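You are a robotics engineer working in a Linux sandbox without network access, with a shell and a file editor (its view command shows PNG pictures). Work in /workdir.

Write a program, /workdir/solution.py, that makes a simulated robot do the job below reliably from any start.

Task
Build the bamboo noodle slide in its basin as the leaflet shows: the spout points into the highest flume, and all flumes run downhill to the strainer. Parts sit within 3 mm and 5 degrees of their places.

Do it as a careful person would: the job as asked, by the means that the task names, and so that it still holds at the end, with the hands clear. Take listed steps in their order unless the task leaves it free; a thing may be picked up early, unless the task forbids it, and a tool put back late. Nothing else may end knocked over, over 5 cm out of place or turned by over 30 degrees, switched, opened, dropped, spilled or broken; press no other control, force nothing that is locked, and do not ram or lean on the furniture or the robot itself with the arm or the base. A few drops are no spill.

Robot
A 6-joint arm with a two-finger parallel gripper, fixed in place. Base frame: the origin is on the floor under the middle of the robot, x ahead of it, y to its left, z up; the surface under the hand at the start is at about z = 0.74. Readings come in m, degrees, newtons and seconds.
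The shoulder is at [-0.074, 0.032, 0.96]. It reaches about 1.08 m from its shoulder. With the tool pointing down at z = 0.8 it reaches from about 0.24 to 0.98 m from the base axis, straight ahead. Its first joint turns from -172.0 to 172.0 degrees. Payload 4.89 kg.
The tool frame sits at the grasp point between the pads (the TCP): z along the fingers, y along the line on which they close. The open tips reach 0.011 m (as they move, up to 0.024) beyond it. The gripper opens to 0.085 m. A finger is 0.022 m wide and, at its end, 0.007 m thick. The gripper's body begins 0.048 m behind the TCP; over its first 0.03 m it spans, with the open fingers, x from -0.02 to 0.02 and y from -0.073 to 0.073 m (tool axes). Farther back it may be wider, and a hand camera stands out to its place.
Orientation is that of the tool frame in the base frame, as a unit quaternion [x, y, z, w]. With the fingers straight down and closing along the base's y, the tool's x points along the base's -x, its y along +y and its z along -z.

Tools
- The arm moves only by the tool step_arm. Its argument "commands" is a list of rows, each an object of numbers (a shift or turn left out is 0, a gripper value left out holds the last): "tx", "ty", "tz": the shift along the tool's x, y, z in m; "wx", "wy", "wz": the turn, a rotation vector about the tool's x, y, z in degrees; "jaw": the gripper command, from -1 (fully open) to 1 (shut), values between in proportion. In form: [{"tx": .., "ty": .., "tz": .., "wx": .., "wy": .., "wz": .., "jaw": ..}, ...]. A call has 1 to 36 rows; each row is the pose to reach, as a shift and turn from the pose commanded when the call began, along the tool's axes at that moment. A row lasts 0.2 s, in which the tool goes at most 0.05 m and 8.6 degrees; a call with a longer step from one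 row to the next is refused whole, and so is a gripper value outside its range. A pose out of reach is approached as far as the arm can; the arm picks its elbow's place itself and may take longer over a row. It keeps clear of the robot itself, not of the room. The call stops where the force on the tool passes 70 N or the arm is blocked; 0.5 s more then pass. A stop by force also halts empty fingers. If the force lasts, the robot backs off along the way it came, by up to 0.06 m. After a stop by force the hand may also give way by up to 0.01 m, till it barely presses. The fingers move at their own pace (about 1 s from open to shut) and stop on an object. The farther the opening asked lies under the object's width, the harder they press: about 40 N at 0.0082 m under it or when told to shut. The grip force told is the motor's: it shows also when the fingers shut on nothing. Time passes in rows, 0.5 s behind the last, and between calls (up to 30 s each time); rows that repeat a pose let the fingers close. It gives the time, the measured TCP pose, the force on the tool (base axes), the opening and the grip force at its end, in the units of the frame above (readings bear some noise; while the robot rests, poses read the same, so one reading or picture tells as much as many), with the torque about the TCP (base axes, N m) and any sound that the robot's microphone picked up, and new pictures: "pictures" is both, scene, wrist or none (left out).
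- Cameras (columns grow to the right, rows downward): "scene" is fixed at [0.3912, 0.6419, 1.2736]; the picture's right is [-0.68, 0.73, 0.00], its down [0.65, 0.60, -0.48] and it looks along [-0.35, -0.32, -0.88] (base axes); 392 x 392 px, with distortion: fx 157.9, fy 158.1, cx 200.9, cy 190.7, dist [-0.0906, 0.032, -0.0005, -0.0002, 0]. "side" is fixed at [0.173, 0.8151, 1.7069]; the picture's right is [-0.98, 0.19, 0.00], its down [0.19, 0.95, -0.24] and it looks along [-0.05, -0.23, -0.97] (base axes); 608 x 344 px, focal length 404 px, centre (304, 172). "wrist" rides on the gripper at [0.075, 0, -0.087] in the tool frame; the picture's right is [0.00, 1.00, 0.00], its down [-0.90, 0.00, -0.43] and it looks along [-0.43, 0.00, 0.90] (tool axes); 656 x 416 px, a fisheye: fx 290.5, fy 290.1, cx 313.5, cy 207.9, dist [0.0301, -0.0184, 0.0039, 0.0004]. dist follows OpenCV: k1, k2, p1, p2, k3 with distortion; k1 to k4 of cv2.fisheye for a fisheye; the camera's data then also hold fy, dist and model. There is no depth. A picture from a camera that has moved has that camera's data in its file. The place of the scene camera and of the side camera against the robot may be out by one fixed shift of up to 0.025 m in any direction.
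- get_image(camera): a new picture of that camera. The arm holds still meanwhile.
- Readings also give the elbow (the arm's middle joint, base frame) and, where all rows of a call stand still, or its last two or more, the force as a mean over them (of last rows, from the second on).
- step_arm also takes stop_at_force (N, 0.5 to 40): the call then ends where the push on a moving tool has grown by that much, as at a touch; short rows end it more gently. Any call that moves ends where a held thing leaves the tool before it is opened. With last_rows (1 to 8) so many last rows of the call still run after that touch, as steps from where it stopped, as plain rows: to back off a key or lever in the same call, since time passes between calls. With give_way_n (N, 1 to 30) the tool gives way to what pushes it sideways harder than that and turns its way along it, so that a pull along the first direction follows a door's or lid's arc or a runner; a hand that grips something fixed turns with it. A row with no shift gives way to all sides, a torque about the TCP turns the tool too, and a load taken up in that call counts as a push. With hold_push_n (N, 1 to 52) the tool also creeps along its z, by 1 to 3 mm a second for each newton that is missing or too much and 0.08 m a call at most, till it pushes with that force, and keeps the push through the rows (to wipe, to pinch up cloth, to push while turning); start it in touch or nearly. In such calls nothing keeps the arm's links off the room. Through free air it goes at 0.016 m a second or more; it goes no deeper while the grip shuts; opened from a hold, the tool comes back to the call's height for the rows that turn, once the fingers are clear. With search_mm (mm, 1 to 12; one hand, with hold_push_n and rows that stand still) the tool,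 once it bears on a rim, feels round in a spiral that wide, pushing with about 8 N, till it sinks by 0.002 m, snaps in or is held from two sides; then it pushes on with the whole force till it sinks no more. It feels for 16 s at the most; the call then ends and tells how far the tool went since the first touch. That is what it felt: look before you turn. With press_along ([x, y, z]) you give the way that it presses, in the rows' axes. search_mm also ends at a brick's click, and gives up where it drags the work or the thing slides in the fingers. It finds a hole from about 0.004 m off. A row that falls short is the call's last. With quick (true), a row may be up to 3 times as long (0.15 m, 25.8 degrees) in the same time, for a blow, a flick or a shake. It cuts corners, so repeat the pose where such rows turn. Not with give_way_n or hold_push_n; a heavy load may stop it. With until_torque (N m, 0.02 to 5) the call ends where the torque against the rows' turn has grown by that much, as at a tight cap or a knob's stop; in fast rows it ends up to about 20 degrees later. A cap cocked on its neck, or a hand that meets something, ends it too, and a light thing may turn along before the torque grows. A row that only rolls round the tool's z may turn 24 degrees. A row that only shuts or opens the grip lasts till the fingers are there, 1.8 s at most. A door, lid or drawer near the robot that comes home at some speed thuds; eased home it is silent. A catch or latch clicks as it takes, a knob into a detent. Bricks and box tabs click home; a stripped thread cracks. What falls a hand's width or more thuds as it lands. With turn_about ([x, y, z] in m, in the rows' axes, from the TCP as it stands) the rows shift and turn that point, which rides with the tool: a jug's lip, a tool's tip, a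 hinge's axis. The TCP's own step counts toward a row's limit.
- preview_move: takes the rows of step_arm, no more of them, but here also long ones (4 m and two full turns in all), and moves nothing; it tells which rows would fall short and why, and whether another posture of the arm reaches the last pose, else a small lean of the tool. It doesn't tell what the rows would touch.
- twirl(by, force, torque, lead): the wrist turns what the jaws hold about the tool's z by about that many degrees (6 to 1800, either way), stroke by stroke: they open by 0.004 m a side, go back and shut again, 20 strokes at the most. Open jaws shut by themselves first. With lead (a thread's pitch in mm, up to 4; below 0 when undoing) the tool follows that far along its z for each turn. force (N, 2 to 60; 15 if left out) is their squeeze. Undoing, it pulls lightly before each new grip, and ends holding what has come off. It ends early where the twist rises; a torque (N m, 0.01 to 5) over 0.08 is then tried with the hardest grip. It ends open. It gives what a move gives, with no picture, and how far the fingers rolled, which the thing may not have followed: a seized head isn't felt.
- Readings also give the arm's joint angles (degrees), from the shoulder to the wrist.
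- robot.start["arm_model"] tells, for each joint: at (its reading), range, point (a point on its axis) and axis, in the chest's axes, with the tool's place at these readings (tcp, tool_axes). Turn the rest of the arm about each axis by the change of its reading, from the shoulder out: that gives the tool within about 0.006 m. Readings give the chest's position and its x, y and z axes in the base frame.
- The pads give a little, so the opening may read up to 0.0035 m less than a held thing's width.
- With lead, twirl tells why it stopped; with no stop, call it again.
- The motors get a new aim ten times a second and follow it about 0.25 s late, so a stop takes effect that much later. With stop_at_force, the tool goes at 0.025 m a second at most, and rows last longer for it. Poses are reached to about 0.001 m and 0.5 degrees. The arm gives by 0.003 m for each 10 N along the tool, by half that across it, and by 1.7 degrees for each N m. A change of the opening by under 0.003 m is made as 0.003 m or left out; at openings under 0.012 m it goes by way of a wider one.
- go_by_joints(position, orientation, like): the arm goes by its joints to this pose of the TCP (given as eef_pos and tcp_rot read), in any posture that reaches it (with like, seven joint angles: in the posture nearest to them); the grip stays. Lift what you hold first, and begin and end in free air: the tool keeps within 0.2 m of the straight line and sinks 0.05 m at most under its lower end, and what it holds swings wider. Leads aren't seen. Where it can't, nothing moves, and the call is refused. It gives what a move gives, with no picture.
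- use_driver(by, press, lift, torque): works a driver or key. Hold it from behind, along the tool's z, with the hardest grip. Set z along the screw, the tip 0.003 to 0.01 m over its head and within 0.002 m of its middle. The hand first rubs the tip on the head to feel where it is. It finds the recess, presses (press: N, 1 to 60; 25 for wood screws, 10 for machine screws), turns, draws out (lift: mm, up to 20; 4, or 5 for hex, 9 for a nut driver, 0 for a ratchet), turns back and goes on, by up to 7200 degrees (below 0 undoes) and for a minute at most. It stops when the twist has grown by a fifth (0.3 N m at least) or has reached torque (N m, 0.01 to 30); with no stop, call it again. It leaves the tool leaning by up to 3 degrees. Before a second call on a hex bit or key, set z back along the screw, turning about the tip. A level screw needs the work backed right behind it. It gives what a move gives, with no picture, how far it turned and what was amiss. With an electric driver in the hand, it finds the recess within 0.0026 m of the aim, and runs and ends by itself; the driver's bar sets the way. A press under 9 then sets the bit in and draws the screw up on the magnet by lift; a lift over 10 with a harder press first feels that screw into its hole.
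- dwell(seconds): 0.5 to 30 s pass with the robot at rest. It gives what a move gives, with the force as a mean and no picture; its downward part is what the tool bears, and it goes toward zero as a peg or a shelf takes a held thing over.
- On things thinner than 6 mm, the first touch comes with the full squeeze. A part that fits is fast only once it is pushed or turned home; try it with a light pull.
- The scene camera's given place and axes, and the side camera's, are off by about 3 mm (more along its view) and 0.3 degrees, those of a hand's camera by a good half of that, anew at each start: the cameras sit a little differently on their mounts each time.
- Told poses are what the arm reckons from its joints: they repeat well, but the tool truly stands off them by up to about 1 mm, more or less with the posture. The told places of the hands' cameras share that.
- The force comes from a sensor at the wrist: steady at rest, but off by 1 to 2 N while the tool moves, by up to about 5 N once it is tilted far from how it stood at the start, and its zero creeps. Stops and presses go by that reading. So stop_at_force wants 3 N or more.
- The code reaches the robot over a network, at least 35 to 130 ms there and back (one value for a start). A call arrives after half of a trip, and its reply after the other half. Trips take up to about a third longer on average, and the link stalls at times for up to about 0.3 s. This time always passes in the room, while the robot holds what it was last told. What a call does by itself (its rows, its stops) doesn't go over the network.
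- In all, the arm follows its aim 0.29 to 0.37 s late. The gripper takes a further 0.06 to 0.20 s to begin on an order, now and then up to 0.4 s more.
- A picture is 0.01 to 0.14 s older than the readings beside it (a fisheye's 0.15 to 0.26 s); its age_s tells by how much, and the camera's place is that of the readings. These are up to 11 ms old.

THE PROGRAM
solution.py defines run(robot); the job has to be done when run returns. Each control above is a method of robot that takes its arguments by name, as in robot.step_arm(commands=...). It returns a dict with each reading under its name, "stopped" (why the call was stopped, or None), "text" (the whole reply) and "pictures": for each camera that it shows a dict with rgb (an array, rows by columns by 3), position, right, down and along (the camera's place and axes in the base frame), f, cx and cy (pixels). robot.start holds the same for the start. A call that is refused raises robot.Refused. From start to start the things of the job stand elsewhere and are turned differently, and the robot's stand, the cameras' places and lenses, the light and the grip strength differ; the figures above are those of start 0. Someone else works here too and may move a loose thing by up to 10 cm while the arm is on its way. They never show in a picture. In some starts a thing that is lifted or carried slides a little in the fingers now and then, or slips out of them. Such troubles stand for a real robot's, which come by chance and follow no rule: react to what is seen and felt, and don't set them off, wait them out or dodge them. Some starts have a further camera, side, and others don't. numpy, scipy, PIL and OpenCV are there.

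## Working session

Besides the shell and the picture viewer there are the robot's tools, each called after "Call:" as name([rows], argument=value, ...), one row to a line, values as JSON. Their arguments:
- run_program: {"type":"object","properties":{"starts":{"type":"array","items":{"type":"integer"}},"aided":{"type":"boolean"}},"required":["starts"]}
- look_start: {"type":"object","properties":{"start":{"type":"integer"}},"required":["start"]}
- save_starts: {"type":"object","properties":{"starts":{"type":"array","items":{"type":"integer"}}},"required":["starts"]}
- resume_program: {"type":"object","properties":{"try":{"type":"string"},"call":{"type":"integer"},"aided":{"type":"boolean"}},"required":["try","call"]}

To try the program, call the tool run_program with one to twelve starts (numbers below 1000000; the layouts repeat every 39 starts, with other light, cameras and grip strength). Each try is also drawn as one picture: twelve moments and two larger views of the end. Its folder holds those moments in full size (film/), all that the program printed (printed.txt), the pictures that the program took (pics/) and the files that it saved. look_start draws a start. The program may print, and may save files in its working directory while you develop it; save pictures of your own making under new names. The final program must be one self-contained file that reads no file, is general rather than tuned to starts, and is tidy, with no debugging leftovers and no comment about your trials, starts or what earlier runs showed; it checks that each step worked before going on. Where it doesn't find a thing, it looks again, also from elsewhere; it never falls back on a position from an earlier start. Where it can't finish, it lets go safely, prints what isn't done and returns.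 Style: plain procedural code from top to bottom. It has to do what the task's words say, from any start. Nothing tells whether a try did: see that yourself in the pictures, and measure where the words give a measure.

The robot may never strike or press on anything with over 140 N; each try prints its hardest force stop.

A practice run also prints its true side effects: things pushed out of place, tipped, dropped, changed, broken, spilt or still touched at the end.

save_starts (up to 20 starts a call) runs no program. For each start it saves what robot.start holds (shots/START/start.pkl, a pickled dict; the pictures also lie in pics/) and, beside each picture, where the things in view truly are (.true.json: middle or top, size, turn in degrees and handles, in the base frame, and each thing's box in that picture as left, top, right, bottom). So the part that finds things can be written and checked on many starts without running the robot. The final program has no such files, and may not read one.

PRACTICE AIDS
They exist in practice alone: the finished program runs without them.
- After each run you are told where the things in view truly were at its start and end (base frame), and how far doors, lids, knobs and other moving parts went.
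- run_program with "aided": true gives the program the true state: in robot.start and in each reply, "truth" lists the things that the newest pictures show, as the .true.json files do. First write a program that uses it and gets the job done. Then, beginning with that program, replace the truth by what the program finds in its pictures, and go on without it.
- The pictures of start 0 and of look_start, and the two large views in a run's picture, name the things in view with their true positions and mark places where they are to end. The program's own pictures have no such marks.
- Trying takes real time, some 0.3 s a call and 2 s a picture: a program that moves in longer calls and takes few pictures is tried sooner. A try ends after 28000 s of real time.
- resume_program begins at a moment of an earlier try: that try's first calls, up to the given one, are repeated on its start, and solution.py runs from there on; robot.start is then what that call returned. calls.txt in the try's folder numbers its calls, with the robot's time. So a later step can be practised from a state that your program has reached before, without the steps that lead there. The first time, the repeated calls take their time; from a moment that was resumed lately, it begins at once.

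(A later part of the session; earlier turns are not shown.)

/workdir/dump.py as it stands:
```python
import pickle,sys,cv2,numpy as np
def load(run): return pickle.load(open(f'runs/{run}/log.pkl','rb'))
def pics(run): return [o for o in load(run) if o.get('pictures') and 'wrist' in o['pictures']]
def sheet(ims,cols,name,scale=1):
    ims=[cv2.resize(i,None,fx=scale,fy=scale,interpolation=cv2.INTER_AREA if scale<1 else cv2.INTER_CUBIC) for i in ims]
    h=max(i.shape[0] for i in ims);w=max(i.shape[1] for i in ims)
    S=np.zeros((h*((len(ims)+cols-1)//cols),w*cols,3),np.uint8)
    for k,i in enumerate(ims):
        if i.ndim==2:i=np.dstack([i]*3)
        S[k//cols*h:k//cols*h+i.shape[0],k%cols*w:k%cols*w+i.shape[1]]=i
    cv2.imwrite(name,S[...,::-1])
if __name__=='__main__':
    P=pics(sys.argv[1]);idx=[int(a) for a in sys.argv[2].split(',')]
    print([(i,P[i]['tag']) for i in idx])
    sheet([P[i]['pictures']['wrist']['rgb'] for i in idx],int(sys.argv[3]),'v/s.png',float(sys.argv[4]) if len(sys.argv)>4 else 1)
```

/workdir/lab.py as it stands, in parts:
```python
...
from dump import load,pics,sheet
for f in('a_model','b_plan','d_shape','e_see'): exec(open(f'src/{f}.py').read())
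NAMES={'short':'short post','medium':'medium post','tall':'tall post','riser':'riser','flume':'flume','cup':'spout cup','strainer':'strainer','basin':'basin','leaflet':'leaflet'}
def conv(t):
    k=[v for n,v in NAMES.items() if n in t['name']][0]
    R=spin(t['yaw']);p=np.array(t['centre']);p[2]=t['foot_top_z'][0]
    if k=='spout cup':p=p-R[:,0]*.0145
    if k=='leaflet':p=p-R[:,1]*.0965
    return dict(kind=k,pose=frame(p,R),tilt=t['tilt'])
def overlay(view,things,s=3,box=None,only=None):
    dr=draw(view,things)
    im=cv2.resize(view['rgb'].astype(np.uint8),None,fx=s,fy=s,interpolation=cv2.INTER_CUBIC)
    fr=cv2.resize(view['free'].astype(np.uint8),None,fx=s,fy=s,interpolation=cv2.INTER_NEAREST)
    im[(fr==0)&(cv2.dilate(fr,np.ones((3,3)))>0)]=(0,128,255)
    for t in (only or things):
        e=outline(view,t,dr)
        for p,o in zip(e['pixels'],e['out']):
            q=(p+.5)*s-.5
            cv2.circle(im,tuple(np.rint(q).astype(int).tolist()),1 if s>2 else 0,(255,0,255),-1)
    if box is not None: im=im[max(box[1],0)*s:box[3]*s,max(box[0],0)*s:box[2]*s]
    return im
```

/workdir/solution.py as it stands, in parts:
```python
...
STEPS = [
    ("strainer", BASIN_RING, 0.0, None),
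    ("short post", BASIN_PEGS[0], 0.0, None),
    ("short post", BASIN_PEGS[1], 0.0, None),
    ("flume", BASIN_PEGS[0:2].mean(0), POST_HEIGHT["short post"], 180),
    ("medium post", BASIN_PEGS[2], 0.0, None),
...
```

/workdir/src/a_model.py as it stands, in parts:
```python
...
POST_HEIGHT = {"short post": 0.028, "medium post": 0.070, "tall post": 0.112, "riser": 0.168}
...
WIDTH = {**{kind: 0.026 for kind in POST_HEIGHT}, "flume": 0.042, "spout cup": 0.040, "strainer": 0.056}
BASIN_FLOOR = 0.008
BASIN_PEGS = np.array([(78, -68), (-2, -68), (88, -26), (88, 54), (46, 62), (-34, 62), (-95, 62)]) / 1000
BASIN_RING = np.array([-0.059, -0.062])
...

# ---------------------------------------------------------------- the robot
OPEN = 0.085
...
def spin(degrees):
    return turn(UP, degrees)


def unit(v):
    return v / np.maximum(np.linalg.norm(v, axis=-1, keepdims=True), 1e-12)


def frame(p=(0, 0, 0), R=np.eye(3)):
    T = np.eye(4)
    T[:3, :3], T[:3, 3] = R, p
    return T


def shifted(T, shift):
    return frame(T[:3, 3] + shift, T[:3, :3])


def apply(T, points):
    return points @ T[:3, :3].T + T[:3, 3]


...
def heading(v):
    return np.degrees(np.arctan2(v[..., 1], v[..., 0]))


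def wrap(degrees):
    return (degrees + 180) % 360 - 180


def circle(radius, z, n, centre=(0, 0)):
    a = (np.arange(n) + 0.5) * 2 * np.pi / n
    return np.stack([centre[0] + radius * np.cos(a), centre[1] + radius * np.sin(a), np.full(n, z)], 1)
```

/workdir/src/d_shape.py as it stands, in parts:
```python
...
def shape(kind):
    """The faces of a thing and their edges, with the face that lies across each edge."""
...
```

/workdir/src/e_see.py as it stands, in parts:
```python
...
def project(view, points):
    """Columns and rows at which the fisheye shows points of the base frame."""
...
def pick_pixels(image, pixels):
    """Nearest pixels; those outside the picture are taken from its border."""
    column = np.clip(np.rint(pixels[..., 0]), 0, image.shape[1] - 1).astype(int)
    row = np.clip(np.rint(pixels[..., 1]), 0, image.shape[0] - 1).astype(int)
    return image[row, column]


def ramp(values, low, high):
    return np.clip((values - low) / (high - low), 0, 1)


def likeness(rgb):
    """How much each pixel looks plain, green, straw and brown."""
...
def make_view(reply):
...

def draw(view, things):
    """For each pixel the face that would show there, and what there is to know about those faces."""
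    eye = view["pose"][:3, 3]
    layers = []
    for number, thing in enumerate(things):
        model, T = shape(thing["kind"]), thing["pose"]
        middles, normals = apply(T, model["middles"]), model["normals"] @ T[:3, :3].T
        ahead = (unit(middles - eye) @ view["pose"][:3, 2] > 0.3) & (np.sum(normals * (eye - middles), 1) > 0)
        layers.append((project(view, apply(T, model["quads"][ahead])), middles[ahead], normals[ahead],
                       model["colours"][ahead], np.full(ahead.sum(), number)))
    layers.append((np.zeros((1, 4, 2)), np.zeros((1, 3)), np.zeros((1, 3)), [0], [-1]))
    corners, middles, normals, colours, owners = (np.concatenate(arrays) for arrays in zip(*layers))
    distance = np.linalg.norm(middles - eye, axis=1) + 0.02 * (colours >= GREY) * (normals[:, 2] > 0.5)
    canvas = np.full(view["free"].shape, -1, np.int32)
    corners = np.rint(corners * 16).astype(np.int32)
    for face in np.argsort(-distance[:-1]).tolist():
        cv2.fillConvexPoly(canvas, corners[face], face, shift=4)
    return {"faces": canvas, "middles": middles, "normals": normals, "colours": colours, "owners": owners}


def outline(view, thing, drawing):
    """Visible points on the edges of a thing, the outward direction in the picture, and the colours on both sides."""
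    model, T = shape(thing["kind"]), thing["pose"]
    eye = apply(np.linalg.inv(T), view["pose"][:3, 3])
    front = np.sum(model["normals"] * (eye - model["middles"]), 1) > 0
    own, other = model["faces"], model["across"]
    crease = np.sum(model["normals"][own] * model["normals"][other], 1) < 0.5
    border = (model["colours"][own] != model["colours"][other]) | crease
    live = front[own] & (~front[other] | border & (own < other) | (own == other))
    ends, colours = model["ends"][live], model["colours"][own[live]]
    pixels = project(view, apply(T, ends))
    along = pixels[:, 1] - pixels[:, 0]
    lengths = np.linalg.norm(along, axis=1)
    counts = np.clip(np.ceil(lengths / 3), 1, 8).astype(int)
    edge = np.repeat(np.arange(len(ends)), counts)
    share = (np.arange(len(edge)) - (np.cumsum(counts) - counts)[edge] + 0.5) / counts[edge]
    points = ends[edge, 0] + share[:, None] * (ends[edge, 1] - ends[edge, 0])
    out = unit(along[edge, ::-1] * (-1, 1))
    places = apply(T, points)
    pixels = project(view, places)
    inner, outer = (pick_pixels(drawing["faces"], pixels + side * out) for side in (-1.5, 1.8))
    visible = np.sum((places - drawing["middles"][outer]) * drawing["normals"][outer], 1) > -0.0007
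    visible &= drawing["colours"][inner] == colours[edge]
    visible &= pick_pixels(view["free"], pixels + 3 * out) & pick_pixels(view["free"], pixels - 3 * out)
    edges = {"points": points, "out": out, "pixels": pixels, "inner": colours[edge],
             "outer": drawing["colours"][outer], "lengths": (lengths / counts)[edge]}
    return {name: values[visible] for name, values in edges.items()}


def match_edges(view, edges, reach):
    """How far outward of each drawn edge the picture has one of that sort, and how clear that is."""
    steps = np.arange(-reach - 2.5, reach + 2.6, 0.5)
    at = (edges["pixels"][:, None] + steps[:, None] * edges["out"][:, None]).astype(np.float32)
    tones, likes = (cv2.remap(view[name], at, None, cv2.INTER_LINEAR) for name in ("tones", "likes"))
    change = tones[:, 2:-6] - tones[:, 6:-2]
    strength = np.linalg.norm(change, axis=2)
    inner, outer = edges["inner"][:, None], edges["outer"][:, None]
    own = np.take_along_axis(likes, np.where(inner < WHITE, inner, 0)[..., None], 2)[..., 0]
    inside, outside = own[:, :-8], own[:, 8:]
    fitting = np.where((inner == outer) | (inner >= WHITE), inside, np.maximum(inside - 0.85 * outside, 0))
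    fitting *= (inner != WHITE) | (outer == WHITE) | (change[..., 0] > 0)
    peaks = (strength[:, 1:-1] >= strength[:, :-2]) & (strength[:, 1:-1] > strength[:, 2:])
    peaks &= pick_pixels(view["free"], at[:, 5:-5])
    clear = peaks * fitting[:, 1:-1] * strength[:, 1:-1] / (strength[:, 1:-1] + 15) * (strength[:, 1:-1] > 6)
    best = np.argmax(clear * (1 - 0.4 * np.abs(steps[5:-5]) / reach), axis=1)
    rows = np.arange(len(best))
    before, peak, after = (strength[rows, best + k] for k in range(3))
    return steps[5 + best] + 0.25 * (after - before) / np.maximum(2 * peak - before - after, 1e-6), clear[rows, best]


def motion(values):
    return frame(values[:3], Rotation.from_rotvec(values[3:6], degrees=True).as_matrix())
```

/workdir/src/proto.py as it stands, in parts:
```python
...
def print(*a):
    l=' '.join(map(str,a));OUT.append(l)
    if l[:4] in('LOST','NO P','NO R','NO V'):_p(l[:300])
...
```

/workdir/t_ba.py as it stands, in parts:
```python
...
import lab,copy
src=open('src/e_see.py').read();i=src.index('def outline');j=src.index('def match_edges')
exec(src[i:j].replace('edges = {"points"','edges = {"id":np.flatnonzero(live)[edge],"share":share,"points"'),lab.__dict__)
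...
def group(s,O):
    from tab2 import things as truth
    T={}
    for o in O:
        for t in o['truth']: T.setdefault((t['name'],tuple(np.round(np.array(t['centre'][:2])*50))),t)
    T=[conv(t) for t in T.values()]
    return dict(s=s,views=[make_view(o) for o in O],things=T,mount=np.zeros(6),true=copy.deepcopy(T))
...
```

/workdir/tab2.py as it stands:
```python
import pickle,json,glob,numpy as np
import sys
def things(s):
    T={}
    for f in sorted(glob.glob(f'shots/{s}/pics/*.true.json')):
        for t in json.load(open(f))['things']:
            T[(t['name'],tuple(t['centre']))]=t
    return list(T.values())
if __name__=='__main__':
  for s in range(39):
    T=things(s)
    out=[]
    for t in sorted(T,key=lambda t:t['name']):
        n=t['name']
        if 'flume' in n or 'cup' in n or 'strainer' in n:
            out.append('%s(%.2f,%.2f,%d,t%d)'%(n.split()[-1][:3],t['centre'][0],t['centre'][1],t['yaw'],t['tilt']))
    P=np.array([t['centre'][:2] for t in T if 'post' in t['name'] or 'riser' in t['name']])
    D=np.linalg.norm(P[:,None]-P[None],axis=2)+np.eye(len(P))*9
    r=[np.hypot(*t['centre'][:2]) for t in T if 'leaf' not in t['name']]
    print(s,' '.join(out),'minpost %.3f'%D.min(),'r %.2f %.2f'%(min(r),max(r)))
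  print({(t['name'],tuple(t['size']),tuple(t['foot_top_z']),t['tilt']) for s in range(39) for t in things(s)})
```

View /workdir/v/s.png

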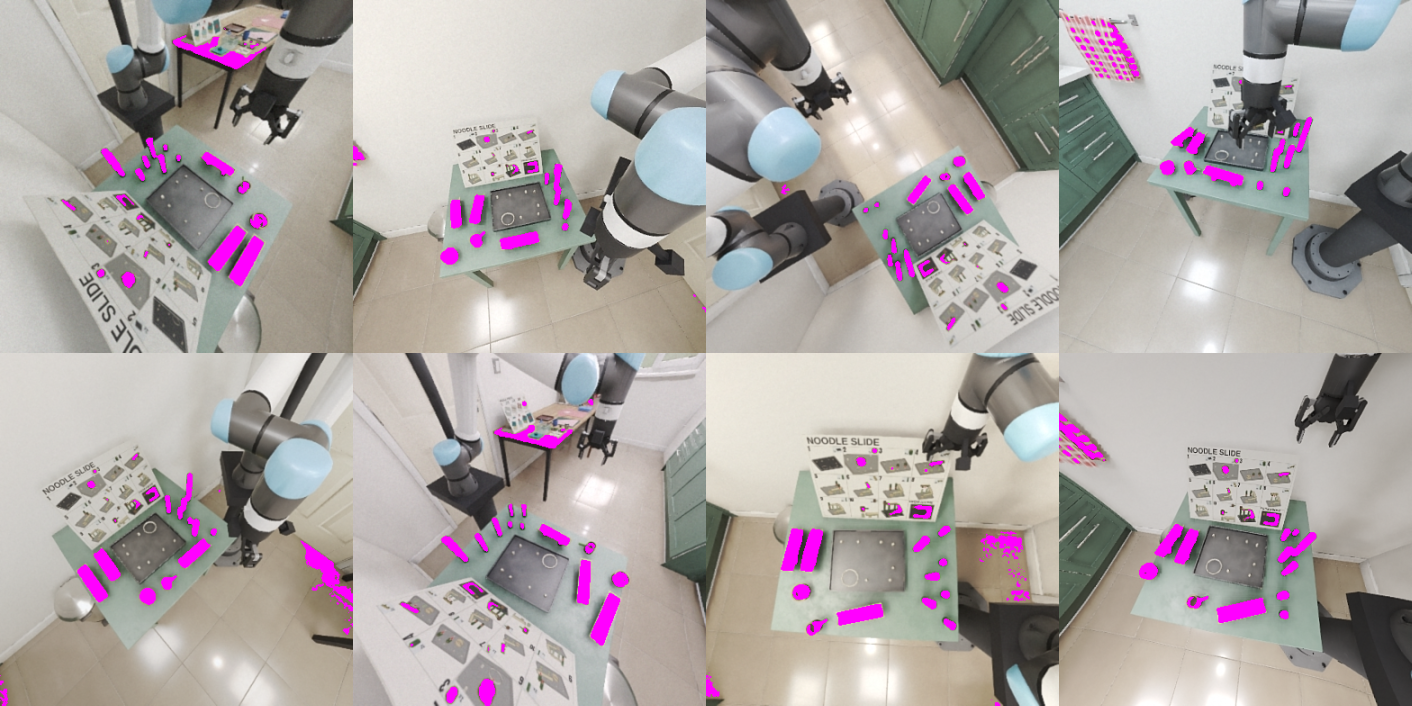

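```bash
cd /workdir; python - <<'E'
s=open('src/e_see.py').read()
i=s.index('def motion(values)')
s=s[:i]+'''def motion(values):
    """The pose that a shift in mm and a turn in degrees make."""
    return frame(values[:3] / 1000, Rotation.from_rotvec(values[3:6], degrees=True).as_matrix())


def leverage(slopes, places, axes):
    """Pixels that edges move outward for each mm and degree of a motion along and about some axes."""
    return np.hstack([slopes @ axes[:3, :3] / 1000,
                      np.radians(np.cross(places - axes[:3, 3], slopes) @ axes[:3, :3])])


def fit(views, group, others, spread, reaches=(9, 6, 4, 2.5, 2), axes=None, mount_spread=(0,) * 6):
    """Moves a group of things as one until their edges lie on those in the pictures.

    A spread tells how far off a pose may be, in mm along and degrees about the axes.
    Returns the correction for the camera's mount and how uncertain the group's pose remains.
    """
    axes = frame(group[0]["pose"][:3, 3]) if axes is None else axes
    origins = [np.linalg.inv(axes) @ thing["pose"] for thing in group]
    cameras = [view["pose"] for view in views]
    stiffness = 1 / np.maximum(np.r_[spread, mount_spread], 1e-4) ** 2
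    total, information = np.zeros(12), np.diag(stiffness)
    for reach in reaches:
        rows = [np.zeros((0, 14))]
        for view in views:
            drawing = draw(view, group + others, group)
            for thing in group:
                edges = outline(view, thing, drawing)
                if len(edges["out"]) > 3:
                    offsets, clear = match_edges(view, edges, reach)
                    moved = project(view, edges["places"] + 1e-5 * np.eye(3)[:, None]) - edges["pixels"]
                    slopes = np.sum(moved * edges["out"], 2).T / 1e-5
                    trust = np.where((edges["inner"] == edges["outer"]) & (reach > 3), 0.15, 1)
                    rows.append(np.c_[leverage(slopes, edges["places"], shifted(axes, axes[:3, :3] @ total[:3] / 1000)),
                                      -leverage(slopes, edges["places"], view["pose"]),
                                      offsets, clear * trust * edges["lengths"] / 3])
        rows = np.vstack(rows)
        step = np.zeros(12)
        for scale in reach * np.array([1, 0.5, 0.33, 0.33, 0.33]):
            weights = rows[:, 13] / (1 + ((rows[:, 12] - rows[:, :12] @ step) / scale) ** 2) ** 2
            information = rows[:, :12].T @ (rows[:, :12] * weights[:, None]) + np.diag(stiffness)
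            step = np.linalg.solve(information, rows[:, :12].T @ (weights * rows[:, 12]) - stiffness * total)
        total += step
        for thing, origin in zip(group, origins):
            thing["pose"] = axes @ motion(total) @ origin
        for view, camera in zip(views, cameras):
            view["pose"] = camera @ motion(total[6:])
    return motion(total[6:]), np.sqrt(np.diag(np.linalg.inv(information))[:6])


def judge(views, thing, others):
    """How many pixels of a thing should show, the share that has its colours, and the share of its outline found."""
    pixels = coloured = length = found = 0
    for view in views:
        drawing = draw(view, [thing] + others, [thing])
        shown = (drawing["owners"][drawing["faces"]] == 0) & view["free"]
        colours = drawing["colours"][drawing["faces"][shown]]
        pixels += len(colours)
        coloured += view["likes"][shown][np.arange(len(colours)), np.where(colours < WHITE, colours, 0)].sum()
        edges = outline(view, thing, drawing)
        if len(edges["out"]):
            offsets, clear = match_edges(view, edges, 2)
            counted = edges["lengths"] * (edges["inner"] != edges["outer"])
            length += counted.sum()
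            found += counted @ (ramp(clear, 0.05, 0.2) * ramp(np.abs(offsets), 1.8, 0.8))
    return pixels, coloured / max(pixels, 1), found / max(length, 1)
'''
s=s.replace('''def draw(view, things):
    """For each pixel the face that would show there, and what there is to know about those faces."""
    eye = view["pose"][:3, 3]
    layers = []
    for number, thing in enumerate(things):
        model, T = shape(thing["kind"]), thing["pose"]
''','''def extent(view, thing):
    """The corners of the box that a thing takes up in a picture."""
    pixels = project(view, apply(thing["pose"], shape(thing["kind"])["middles"][::5]))
    return pixels.min(0) - 15, pixels.max(0) + 15


def draw(view, things, around):
    """Which face shows in each pixel around some of the things, and what there is to know about those faces."""
    eye = view["pose"][:3, 3]
    boxes = np.array([extent(view, thing) for thing in around]).reshape(-1, 2, 2)
    low, high = np.maximum(boxes[:, 0].min(0, initial=1e4), 0), np.minimum(boxes[:, 1].max(0, initial=0), 700)
    layers = []
    for number, thing in enumerate(things):
        model, T = shape(thing["kind"]), thing["pose"]
        first, last = extent(view, thing)
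        if (last < low).any() or (first > high).any():
            continue
''')
s=s.replace('''    for face in np.argsort(-distance[:-1]).tolist():
''','''    wanted = np.flatnonzero(np.all((corners.max(1) > 16 * low) & (corners.min(1) < 16 * high), axis=1))
    for face in wanted[np.argsort(-distance[wanted])].tolist():
''')
s=s.replace('''edges = {"points": points,''','''edges = {"places": places,''').replace('''    points = ends[edge, 0] + share[:, None] * (ends[edge, 1] - ends[edge, 0])
''','').replace("    places = apply(T, points)\n","    places = apply(T, ends[edge, 0] + share[:, None] * (ends[edge, 1] - ends[edge, 0]))\n")
s=s.replace('''    fitting *= (inner != WHITE) | (outer == WHITE) | (change[..., 0] > 0)''','''    fitting *= (inner != WHITE) | (outer == WHITE) | (change[..., 0] > 0)''')
open('src/e_see.py','w').write(s)
s=open('lab.py').read()
s=s.replace("'e_see')","'e_see','f_find')").replace("dr=draw(view,things)","dr=draw(view,things,things)")
open('lab.py','w').write(s)
E
cat > src/f_find.py <<'E'


# ---------------------------------------------------------------- finding things
def plane_grid(centre, radius, pitch, z):
    steps = np.arange(-radius, radius + pitch / 2, pitch)
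    x, y = np.meshgrid(centre[0] + steps, centre[1] + steps)
    return np.dstack([x, y, np.full(x.shape, z)])


def where_posts_show(picture, table):
    """Roughly where the scene camera sees green parts, or None."""
    rgb = picture["rgb"].astype(np.float32)
    rows, columns = np.nonzero(likeness(rgb * rgb.mean() / rgb.mean((0, 1)))[..., GREEN] > 0.9)
    rays = (np.outer((columns - picture["cx"]) / picture["f"], picture["right"])
            + np.outer((rows - picture["cy"]) / picture["f"], picture["down"]) + picture["along"])
    rays = rays[rays[:, 2] < -0.1]
    places = picture["position"] + rays * (table + 0.04 - picture["position"][2]) / rays[:, 2:]
    places = places[np.linalg.norm(places[:, :2], axis=1) < 0.9]
    return np.median(places, axis=0) if len(places) > 30 else None


def basin_guesses(view, table):
    """Poses at which a white ring and pegs show in a picture, with how well they do."""
    pitch = 0.002
    grid = plane_grid(view["pose"][:3, 3], 0.45, pitch, table + BASIN_FLOOR + 0.005)
    pixels = project(view, grid).astype(np.float32)
    light = np.log(cv2.remap(view["tones"][..., 0], pixels, None, cv2.INTER_LINEAR) + 10)
    bright = cv2.GaussianBlur(light, (0, 0), 0.8) - cv2.GaussianBlur(light, (0, 0), 3)
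    bright = ramp(bright, 0, 0.08) * pick_pixels(view["likes"][..., 0] * view["free"], pixels)
    thin = cv2.dilate(bright, np.ones((2, 2)))
    ring = sum(np.roll(layer, -np.rint(p[1::-1] / pitch).astype(int), (0, 1)) * sign / 24
               for layer, radius, sign in ((thin, 0.0274, 1), (bright, 0.019, -1)) for p in circle(radius, 0, 24))
    peaks = np.argwhere((ring == ndimage.maximum_filter(ring, 15)) & (ring > 0.35))
    spots = cv2.blur(bright, (3, 3))
    spots = cv2.dilate(spots, np.ones((3, 3))) - cv2.blur(bright, (13, 13))
    yaws = np.arange(0, 360, 1.5)
    offsets = (BASIN_PEGS - BASIN_RING) @ spin(yaws)[:, :2, :2].transpose(0, 2, 1) / pitch
    guesses = []
    for row, column in peaks:
        pegs = pick_pixels(spots, offsets + (column, row)).mean(1)
        R = spin(yaws[np.argmax(pegs)])
        guesses.append((ring[row, column] * pegs.max(), frame((*(grid[row, column, :2] - R[:2, :2] @ BASIN_RING), table), R)))
    return guesses


def find_basin(views, table):
    guesses = [(score, pose, view) for view in views for score, pose in basin_guesses(view, table) if score > 0.2]
    for _, pose, view in sorted(guesses, key=lambda guess: -guess[0])[:4]:
        basin = {"kind": "basin", "pose": pose}
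        fit([view], [basin], [], (8, 8, 3, 0, 0, 4), (5, 3, 2))
        basin["pose"][2, 3] = table
        if judge([view], basin, [])[2] > 0.45:
            return basin
    return None


def find_leaflet(views, basin):
    """The sheet leans behind one of the basin's long sides: its white margin stands out from the table."""
    def contrast(poses, points, inward):
        total = 0
        for view in views:
            inside, outside = (project(view, (points + side * inward) @ poses[:, :3, :3].transpose(0, 2, 1)
                                       + poses[:, None, :3, 3]) for side in (0.004, -0.005))
            light, plain = view["tones"][..., 0], view["likes"][..., 0] * view["free"]
            step = np.clip((pick_pixels(light, inside) - pick_pixels(light, outside)) / 20, -1, 1)
            total = total + np.mean(step * pick_pixels(plain, inside) * pick_pixels(plain, outside), axis=1)
        return total / len(views)

    slope = np.array([0, 0.589, 0.808])
    poses = np.array([basin["pose"] @ frame(R=spin(side)) @ frame((0, distance, 0), spin(yaw)) for side in (0, 180)
                      for distance in np.arange(0.115, 0.22, 0.002) for yaw in np.arange(-15, 15.1, 0.75)])
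    scores = contrast(poses, np.outer(np.linspace(-0.14, 0.14, 40), (1, 0, 0)), slope)
    if scores.max() < 0.25:
        return None
    poses = np.array([poses[np.argmax(scores)] @ frame((x, 0, 0)) for x in np.arange(-0.12, 0.12, 0.002)])
    sides = np.array([(x, 0, 0) + s * slope for x in (-0.21, 0.21) for s in np.linspace(0.005, 0.09, 12)])
    return {"kind": "leaflet", "pose": poses[np.argmax(contrast(poses, sides, -np.sign(sides) * (1, 0, 0)))]}


def unexplained(view, known):
    """For each pixel and colour: positive where it speaks for a part not yet known, negative where against."""
    drawing = draw(view, known, known)
    colours = drawing["colours"][drawing["faces"]]
    taken = cv2.dilate(((colours > 0) & (colours < WHITE)).astype(np.uint8), np.ones((3, 3)))
    plain = view["likes"][..., :1]
    evidence = 1.3 * view["likes"] - 0.7 * plain - 0.3
    evidence[..., :1] = 1 - 2 * plain
    return evidence * (view["free"] & (taken == 0))[..., None]


def resting_poses(kind, tilts):
    """Poses of a part that rests on the plane z = 0 with its middle over the origin."""
    model = shape(kind)
    middle = np.average(model["middles"], 0, model["areas"])
    poses = []
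    for tilt in tilts:
        R = Rotation.from_euler("zyx", tilt, degrees=True).as_matrix()
        shift = -R @ middle
        shift[2] = -(model["quads"] @ R[2]).min()
        alike = kind in ROUND and abs(R[2, 2]) > 0.99
        poses.append([frame(R=spin(yaw)) @ frame(shift, R) for yaw in ([0] if alike else range(0, 360, 10))])
    return poses, middle


def search(views, kind, tilts, known, centre, radius):
    """The part of this kind that best accounts for what the known things leave unexplained, or None."""
    model = shape(kind)
    evidence = [unexplained(view, known) for view in views]
    probes = np.searchsorted(np.cumsum(model["areas"]), (np.arange(90) + 0.5) / 90 * model["areas"].sum())
    rests, middle = resting_poses(kind, tilts)
    guesses = []
    for turns in rests:
        cells = plane_grid(centre, radius, 0.005, centre[2]).reshape(-1, 3)
        height = apply(turns[0], middle)
        votes = [pick_pixels(cv2.dilate(e[..., 0], np.ones((5, 5))), project(view, cells + height))
                 for view, e in zip(views, evidence)]
        cells = cells[(np.sum(votes, 0) > 0.5) & (np.sum(votes, 0) > 0.3 * np.sum(np.abs(votes), 0))]
        for T in turns if len(cells) else []:
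            points = cells[:, None] + apply(T, model["middles"][probes])
            scores = np.zeros(len(cells))
            for view, e in zip(views, evidence):
                rays = view["pose"][:3, 3] - cells - height
                facing = np.maximum(unit(rays) @ (model["normals"][probes] @ T[:3, :3].T).T, 0)
                votes = pick_pixels(e, project(view, points))[:, np.arange(len(probes)), model["colours"][probes]]
                scores += np.sum(votes * facing, 1)
            guesses.append((scores.max(), shifted(T, cells[np.argmax(scores)])))
    best, tried = None, []
    for score, pose in sorted(guesses, key=lambda guess: -guess[0]):
        if score < 0.75 * max(guess[0] for guess in guesses) or score <= 0 or len(tried) == 6:
            break
        if any(np.abs(pose - other)[:3, :3].max() < 0.45 and np.abs(pose - other)[:3, 3].max() < 0.04 for other in tried):
            continue
        tried.append(pose)
        part = {"kind": kind, "pose": pose}
        fit(views, [part], known, STANDING if len(tilts) == 1 else FALLEN, (7, 5, 3, 2),
            frame(apply(pose, middle)))
        pixels, coloured, outlined = judge(views, part, known)
        part["rating"] = coloured * outlined
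        if DEBUG: print('   ', kind, np.round(part["pose"][:3, 3], 3), round(score), pixels, round(coloured, 2), round(outlined, 2))
        if pixels > 300 and coloured > 0.6 and outlined > 0.4 and (best is None or part["rating"] > best["rating"]):
            best = part
    return best
E
cat >> src/a_model.py <<'E'
E
python - <<'E'
s=open('/workdir/src/a_model.py').read()
s=s.replace('''BASIN_FLOOR = 0.008''','''ROUND = [*POST_HEIGHT, "strainer"]
BY_SIZE = ["flume", "strainer", "spout cup", "riser", "tall post", "medium post", "short post"]
BASIN_FLOOR = 0.008''')
s=s.replace('''# ---------------------------------------------------------------- the robot''','''# How far off a first guess of a pose may be, in mm along and degrees about x, y and z.
STANDING = (10, 10, 0, 0, 0, 10)
FALLEN = (10, 10, 6, 10, 10, 10)
DEBUG = False

# ---------------------------------------------------------------- the robot''')
open('/workdir/src/a_model.py','w').write(s)
E
cat > t_find.py <<'E'
from lab import *
import lab
from tab2 import things as truth
def err(t,T):
    c=min([u for u in T if u['kind']==t['kind']],key=lambda u:np.linalg.norm((u['pose']-t['pose'])[:3,3]))
    return np.round((t['pose']-c['pose'])[:3,3]*1000,1).tolist(),round(float(wrap(heading(t['pose'][:3,0])-heading(c['pose'][:3,0]))),1)
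if __name__=='__main__':
  out=[]
  for s in range(39):
    o=pickle.load(open(f'shots/{s}/start.pkl','rb'));T=[conv(t) for t in truth(s)];v=make_view(o)
    B=[t for t in T if t['kind']=='basin'][0]['pose'];y=heading(B[:3,0]);y=y if wrap(y)<0 else y+180;F=np.linalg.inv(frame(B[:3,3],spin(y)))
    h=where_posts_show(o['pictures']['scene'],.74)
    t0=time.time();g=sorted([round(float(a),2) for a,_ in basin_guesses(v,.74)])[::-1][:2];b=find_basin([v],.74)
    l=find_leaflet([v],b) if b else None
    print(s,np.round(apply(F,h)[:2]*100).astype(int) if h is not None else None,g,(err(b,T),round(judge([v],b,[])[2],2)) if b else None,(err(l,T) if any(t['kind']=='leaflet' for t in T) else 'L') if l else None)
E
python t_find.py
```

```text
0 [26  5] [0.73, 0.72] (([-4.0, -2.4, 0.0], 0.4), np.float64(0.91)) ([-4.2, -4.2, -0.0], -0.1)
1 [27  2] [0.78, 0.24] (([-3.1, -0.2, 0.0], 0.2), np.float64(0.79)) ([2.1, 100.0, 0.0], -0.1)
2 [17  2] [0.34, 0.31] (([60.0, 145.1, 0.0], 133.0), np.float64(0.45)) None
3 [22 -4] [0.7, 0.27] (([1.0, -1.2, 0.0], 0.4), np.float64(0.84)) ([2.5, 2.1, 0.0], -0.3)
4 [26 -4] [0.23, 0.21] None None
5 [20 -4] [0.79, 0.79] (([-1.6, 0.0, 0.0], -0.7), np.float64(0.59)) ([-3.1, 5.8, 0.0], -1.2)
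6 [21  6] [0.38, 0.14] (([-5.8, -2.6, 0.0], -1.1), np.float64(0.93)) None
7 [25  1] [0.78, 0.78] (([0.4, -0.4, 0.0], 0.4), np.float64(0.88)) ([-0.3, -0.8, -0.0], -0.6)
8 [20  4] [0.14, 0.12] None None
9 [24 -2] [0.19, 0.18] None None
10 [23 -4] [0.76, 0.23] (([-3.3, 2.1, 0.0], -0.3), np.float64(0.58)) ([-1.7, -92.1, -0.0], -0.8)
11 [22  1] [0.57, 0.56] (([-0.2, -1.3, 0.0], 0.1), np.float64(0.93)) L
12 [24  0] [0.23, 0.21] None None
13 [26  0] [0.57, 0.56] (([-3.1, -1.7, 0.0], -0.7), np.float64(0.8)) L
14 [24  1] [0.21, 0.2] None None
15 [21 -3] [0.55, 0.25] None None
16 [23  5] [0.2, 0.19] None None
17 [24 10] [0.51, 0.24] (([-0.1, -1.9, 0.0], 0.0), np.float64(0.86)) L
18 [21 -5] [0.16, 0.16] None None
19 [22  0] [0.81, 0.28] (([-1.8, -0.8, 0.0], -0.4), np.float64(0.88)) ([4.5, 100.3, -0.0], -0.9)
20 [22  3] [0.63, 0.24] (([0.6, 2.2, 0.0], -0.3), np.float64(0.91)) ([0.9, 5.7, -0.0], -1.6)
21 [23  1] [0.12, 0.12] None None
22 [20 -5] [0.33, 0.33] (([0.4, -3.2, 0.0], -0.3), np.float64(0.86)) None
23 [19  3] [0.45, 0.26] None None
24 [20  0] [0.32, 0.32] (([1.9, -3.8, 0.0], -1.6), np.float64(0.81)) None
25 [27 -4] [0.65, 0.26] (([-0.6, 0.4, 0.0], 0.0), np.float64(0.89)) ([-23.7, 105.1, 0.0], -1.2)
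26 [24 -6] [0.63, 0.29] (([-1.3, -0.7, 0.0], -0.2), np.float64(0.55)) ([-3.6, -1.7, -0.0], -0.4)
27 [26  8] [0.31, 0.21] (([0.5, 5.6, 0.0], 0.3), np.float64(0.8)) L
28 [21  4] [0.57, 0.28] (([-1.1, -1.3, 0.0], -0.9), np.float64(0.69)) ([2.1, -6.4, 0.0], -0.6)
29 [24  4] [0.47, 0.47] (([-1.8, -0.8, 0.0], -0.8), np.float64(0.8)) None
30 [20 -6] [0.27, 0.24] None None
31 [19  2] [0.66, 0.18] (([-1.3, -1.4, 0.0], 0.0), np.float64(0.81)) L
32 [24  9] [0.17, 0.14] None None
33 [21  5] [0.26, 0.24] None None
34 [25  9] [0.16, 0.14] None None
35 [26  7] [0.7, 0.26] (([0.9, -3.1, 0.0], 0.3), np.float64(0.74)) L
36 [26  4] [0.76, 0.71] (([1.7, -3.7, 0.0], -0.1), np.float64(0.93)) None
37 [21  2] [0.28, 0.25] None None
38 [24 -2] [0.23, 0.22] None None
```

```bash
cd /workdir; python - <<'E'
s=open('src/f_find.py').read()
s=s.replace('''        fit([view], [basin], [], (8, 8, 3, 0, 0, 4), (5, 3, 2))
        basin["pose"][2, 3] = table
        if judge([view], basin, [])[2] > 0.45:
            return basin''','''        fit([view], [basin], [], (8, 8, 4, 0.5, 0.5, 4), (5, 4, 3, 2))
        if judge([view], basin, [])[2] > 0.7:
            return {"kind": "basin", "pose": frame((*basin["pose"][:2, 3], table), spin(heading(basin["pose"][:3, 0])))}''')
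s=s.replace('''    return {"kind": "leaflet", "pose": poses[np.argmax(contrast(poses, sides, -np.sign(sides) * (1, 0, 0)))]}''','''    scores = (contrast(poses, sides, -np.sign(sides) * (1, 0, 0))
              + 3 * contrast(poses, np.outer(np.linspace(-0.21, 0.21, 106), (1, 0, 0)), slope))
    return {"kind": "leaflet", "pose": poses[np.argmax(scores)]}''')
open('src/f_find.py','w').write(s)
E
cat > t_find2.py <<'E'
from t_find import *
import lab
lab.DEBUG='-v' in sys.argv
BA={g['s']:g for g in pickle.load(open('v/ba.pkl','rb'))[0]}
COUNT={k:sum(s[0]==k for s in STEPS) for k in BY_SIZE}
def mv(T): return np.round(np.r_[T[:3,3]*1000,Rotation.from_matrix(T[:3,:3]).as_rotvec(degrees=True)],2)
for s in [int(a) for a in sys.argv[1:] if a!='-v']:
    O=pics('007_start0' if s==0 else f'008_start{s}')[:7];T={}
    for o in O:
        for t in o['truth']: T.setdefault((t['name'],tuple(np.round(np.array(t['centre'][:2])*50))),t)
    T=[conv(t) for t in T.values()]
    V=[make_view(o) for o in O];hi=[v for v in V if v['pose'][2,3]>1.05];t0=time.time()
    b=find_basin(hi,.74);m,_=fit(hi,[b],[],(5,5,0,0,0,2),(5,3,2),mount_spread=(2,2,2,.2,.2,.2));l=find_leaflet(hi,b)
    known=[b,l]
    for k in BY_SIZE:
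        for n in range(COUNT[k]):
            p=search(hi,k,[(0,0,0)],known,b['pose'][:3,3],.45)
            if p: known.append(p)
            else: print('MISSING',k)
    print(s,len(hi),'%.1fs'%(time.time()-t0),'leaf',err(l,T),'maxerr',np.abs([err(p,T)[0] for p in known[2:]]).max(),[err(p,T)[1] for p in known[2:] if p['kind'] not in ROUND],'min rating %.2f'%min(p['rating'] for p in known[2:]))
    for v in V: v['pose']=v['told']
    m,_=fit(V,[b],known[1:],(5,5,0,0,0,2),(5,3,2,2),mount_spread=(2,2,2,.2,.2,.2))
    if s in BA: print('    mount',mv(m),'vs BA',np.round(BA[s]['mount']*[1e3,1e3,1e3,1,1,1],2),err(b,BA[s]['things']))
E
python t_find2.py 0 -v; python t_find2.py 1 3 4 7 9 11 13 14
```

```text
    flume [0.282 0.747 0.74 ] 66 9986 0.92 0.82
    flume [0.271 0.811 0.74 ] 60 9441 0.88 0.7
    flume [0.282 0.747 0.74 ] 58 10650 0.82 0.47
    flume [0.27  0.811 0.74 ] 57 9876 0.81 0.44
    flume [0.271 0.811 0.74 ] 58 9268 0.88 0.73
    flume [0.27  0.811 0.74 ] 55 9685 0.81 0.46
    flume [0.06  0.545 0.74 ] 26 6250 0.86 0.71
    flume [0.059 0.543 0.74 ] 26 6079 0.92 0.9
    strainer [0.139 0.785 0.74 ] 76 6046 0.86 0.85
    spout cup [0.067 0.679 0.74 ] 15 2230 0.79 0.84
    spout cup [0.067 0.679 0.74 ] 14 2227 0.8 0.83
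    spout cup [0.067 0.679 0.74 ] 14 2332 0.66 0.53
    spout cup [0.067 0.678 0.74 ] 12 2311 0.66 0.56
    spout cup [0.067 0.679 0.74 ] 12 2266 0.67 0.56
    riser [0.35  0.277 0.74 ] 51 4952 0.88 0.91
    tall post [0.199 0.308 0.74 ] 63 4353 0.87 0.84
    tall post [0.22  0.396 0.74 ] 39 3417 0.84 0.83
    medium post [0.251 0.326 0.74 ] 45 2236 0.87 0.9
    medium post [0.304 0.355 0.74 ] 42 1929 0.89 0.94
    short post [0.136 0.317 0.74 ] 62 1400 0.8 0.97
    short post [0.137 0.399 0.74 ] 48 1433 0.8 0.92
0 4 13.0s leaf ([-1.9, -3.5, -0.0], -0.3) maxerr 3.9 [0.5, -0.2, 0.5, 0.3] min rating 0.64
    mount [ 0.53  1.7   0.41 -0.15  0.14  0.08] vs BA [ 0.54  1.86  0.62 -0.13  0.14  0.03] ([-0.1, -0.0, -0.0], -0.0)
1 4 13.1s leaf ([-0.5, 1.8, 0.0], -0.7) maxerr 2.3 [0.4, -0.0, 0.1, -0.7] min rating 0.49
    mount [ 0.5   1.59 -0.02 -0.09 -0.01 -0.13] vs BA [ 0.7   1.65  0.36 -0.06 -0.05 -0.09] ([0.0, -0.0, -0.0], 0.1)
3 4 10.9s leaf ([3.3, 2.7, -0.0], -0.3) maxerr 5.0 [-0.4, 0.3, 0.0, -0.7] min rating 0.31
    mount [ 1.21  0.39 -3.78 -0.16  0.08  0.07] vs BA [ 1.32  0.41 -3.39 -0.12  0.05  0.1 ] ([0.0, -0.0, -0.0], 0.1)
MISSING flume
MISSING flume
MISSING strainer
MISSING spout cup
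MISSING short post
4 4 16.8s leaf ([0.8, -0.2, 0.0], 0.1) maxerr 4.5 [0.2] min rating 0.41
7 4 20.4s leaf ([1.6, 2.4, 0.0], -0.6) maxerr 1.8 [0.0, 0.2, 0.1, -0.4] min rating 0.44
    mount [-0.76 -1.9  -0.06 -0.21  0.24  0.06] vs BA [-0.58 -1.7   0.27 -0.15  0.2   0.08] ([0.1, 0.0, 0.0], 0.0)
9 4 10.9s leaf ([5.5, 2.6, 0.0], -0.7) maxerr 3.8 [0.2, 0.4, -0.2, -0.1] min rating 0.52
    mount [ 0.48  0.73  1.68 -0.14 -0.06 -0.03] vs BA [ 0.59  0.93  2.03 -0.07 -0.08 -0.04] ([0.1, -0.0, 0.0], 0.0)
11 4 20.1s leaf ([0.8, -1.4, 0.0], -1.0) maxerr 1.4 [-0.4, 0.3, -0.5, 0.5] min rating 0.61
    mount [ 0.28  1.46 -2.31 -0.09  0.13  0.17] vs BA [ 0.53  1.55 -2.11 -0.05  0.08  0.18] ([0.1, -0.1, -0.0], 0.0)
MISSING medium post
13 4 21.1s leaf ([-4.0, -3.0, 0.0], -0.4) maxerr 4.7 [0.0, -0.2, 0.1, -0.1] min rating 0.64
    mount [-0.05  1.9  -2.18 -0.28  0.08 -0.26] vs BA [ 0.1   2.   -1.95 -0.24  0.05 -0.24] ([0.1, 0.0, -0.0], 0.0)
14 4 15.5s leaf ([-2.3, 0.1, 0.0], -0.2) maxerr 1.1 [0.1, 0.1, 0.1, 0.2] min rating 0.51
    mount [ 2.07  2.   -2.42 -0.04  0.13  0.15] vs BA [ 2.3   1.52 -2.18 -0.1   0.07  0.22] ([-0.0, 0.0, -0.0], 0.1)
```

```bash
cd /workdir; sed -i 's/^    for v in V: v\["pose"\]=v\["told"\]//' t_find2.py; python - <<'E'
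s=open('t_find2.py').read()
s=s.replace("    for v in V: v['pose']=v['told']\n","    print('    ',[(p['kind'],err(p,T)[0],round(p['rating'],2)) for p in known[2:] if np.abs(err(p,T)[0]).max()>2.5 or p['rating']<.5])\n    if lab.DEBUG: sheet([overlay(v,known,1) for v in hi],2,'v/s.png',1.2)\n    for v in V: v['pose']=v['told']\n")
open('t_find2.py','w').write(s)
E
python t_find2.py 0 3 13 | grep -v mount;  python t_find2.py 4 -v
```

```text
0 4 12.5s leaf ([-1.9, -3.5, -0.0], -0.3) maxerr 3.9 [0.5, -0.2, 0.5, 0.3] min rating 0.64
     [('flume', [-3.7, -1.7, 0.0], np.float64(0.75)), ('flume', [-3.9, -1.8, -0.0], np.float64(0.64)), ('flume', [-3.5, -2.1, 0.0], np.float64(0.83)), ('strainer', [-3.5, -1.6, -0.0], np.float64(0.72)), ('spout cup', [-3.2, -1.7, -0.0], np.float64(0.67)), ('riser', [-3.2, -2.0, -0.0], np.float64(0.8)), ('tall post', [-3.4, -2.0, -0.0], np.float64(0.73)), ('tall post', [-3.4, -2.0, -0.0], np.float64(0.69)), ('medium post', [-3.5, -1.9, -0.0], np.float64(0.78)), ('medium post', [-3.6, -1.8, -0.0], np.float64(0.83)), ('short post', [-3.5, -1.9, -0.0], np.float64(0.78)), ('short post', [-2.9, -1.6, -0.0], np.float64(0.74))]
3 4 11.5s leaf ([3.3, 2.7, -0.0], -0.3) maxerr 5.0 [-0.4, 0.3, 0.0, -0.7] min rating 0.31
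     [('flume', [3.0, -3.3, -0.0], np.float64(0.49)), ('flume', [0.5, 0.4, -0.0], np.float64(0.43)), ('flume', [-1.5, -5.0, -0.0], np.float64(0.31))]
MISSING medium post
13 4 18.6s leaf ([-4.0, -3.0, 0.0], -0.4) maxerr 4.7 [0.0, -0.2, 0.1, -0.1] min rating 0.64
     [('flume', [-4.4, -1.4, 0.0], np.float64(0.77)), ('flume', [-4.7, -1.1, -0.0], np.float64(0.72)), ('flume', [-3.9, -0.9, -0.0], np.float64(0.83)), ('strainer', [-4.2, -1.3, -0.0], np.float64(0.7)), ('spout cup', [-4.6, -1.2, -0.0], np.float64(0.64)), ('riser', [-4.3, -0.5, -0.0], np.float64(0.82)), ('tall post', [-3.8, -1.3, -0.0], np.float64(0.71)), ('tall post', [-3.7, -1.4, -0.0], np.float64(0.76)), ('medium post', [-3.3, -1.6, -0.0], np.float64(0.79)), ('short post', [-4.4, -1.2, -0.0], np.float64(0.84)), ('short post', [-4.3, -1.8, -0.0], np.float64(0.86))]
    flume [0.213 0.747 0.74 ] 52 11701 0.73 0.56
    flume [0.206 0.748 0.74 ] 49 11953 0.71 0.46
    flume [0.208 0.821 0.74 ] 39 10111 0.59 0.59
MISSING flume
    flume [0.208 0.821 0.74 ] 39 10112 0.59 0.59
MISSING flume
    strainer [0.04  0.807 0.74 ] 7 3462 0.5 0.69
MISSING strainer
    spout cup [0.03  0.841 0.74 ] 11 2065 0.38 0.24
    spout cup [0.043 0.808 0.74 ] 10 2800 0.51 0.31
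    spout cup [0.02  0.701 0.74 ] 10 1217 0.59 0.77
    spout cup [0.043 0.803 0.74 ] 10 2933 0.46 0.26
    spout cup [0.02  0.701 0.74 ] 10 1214 0.59 0.75
    spout cup [0.035 0.82  0.74 ] 9 2356 0.46 0.15
MISSING spout cup
    riser [0.227 0.298 0.74 ] 58 6258 0.9 0.81
    tall post [0.17  0.284 0.74 ] 49 3458 0.84 0.8
    tall post [0.124 0.336 0.74 ] 42 3116 0.84 0.83
    medium post [0.276 0.324 0.74 ] 47 2362 0.81 0.87
    medium post [0.094 0.399 0.74 ] 32 1573 0.82 0.83
    short post [0.233 0.384 0.74 ] 62 1410 0.79 0.98
    short post [0.244 0.837 0.74 ] 37 1292 0.49 0.23
MISSING short post
4 4 16.8s leaf ([0.8, -0.2, 0.0], 0.1) maxerr 4.5 [0.2] min rating 0.41
     [('flume', [4.5, -0.8, -0.0], np.float64(0.41))]
```

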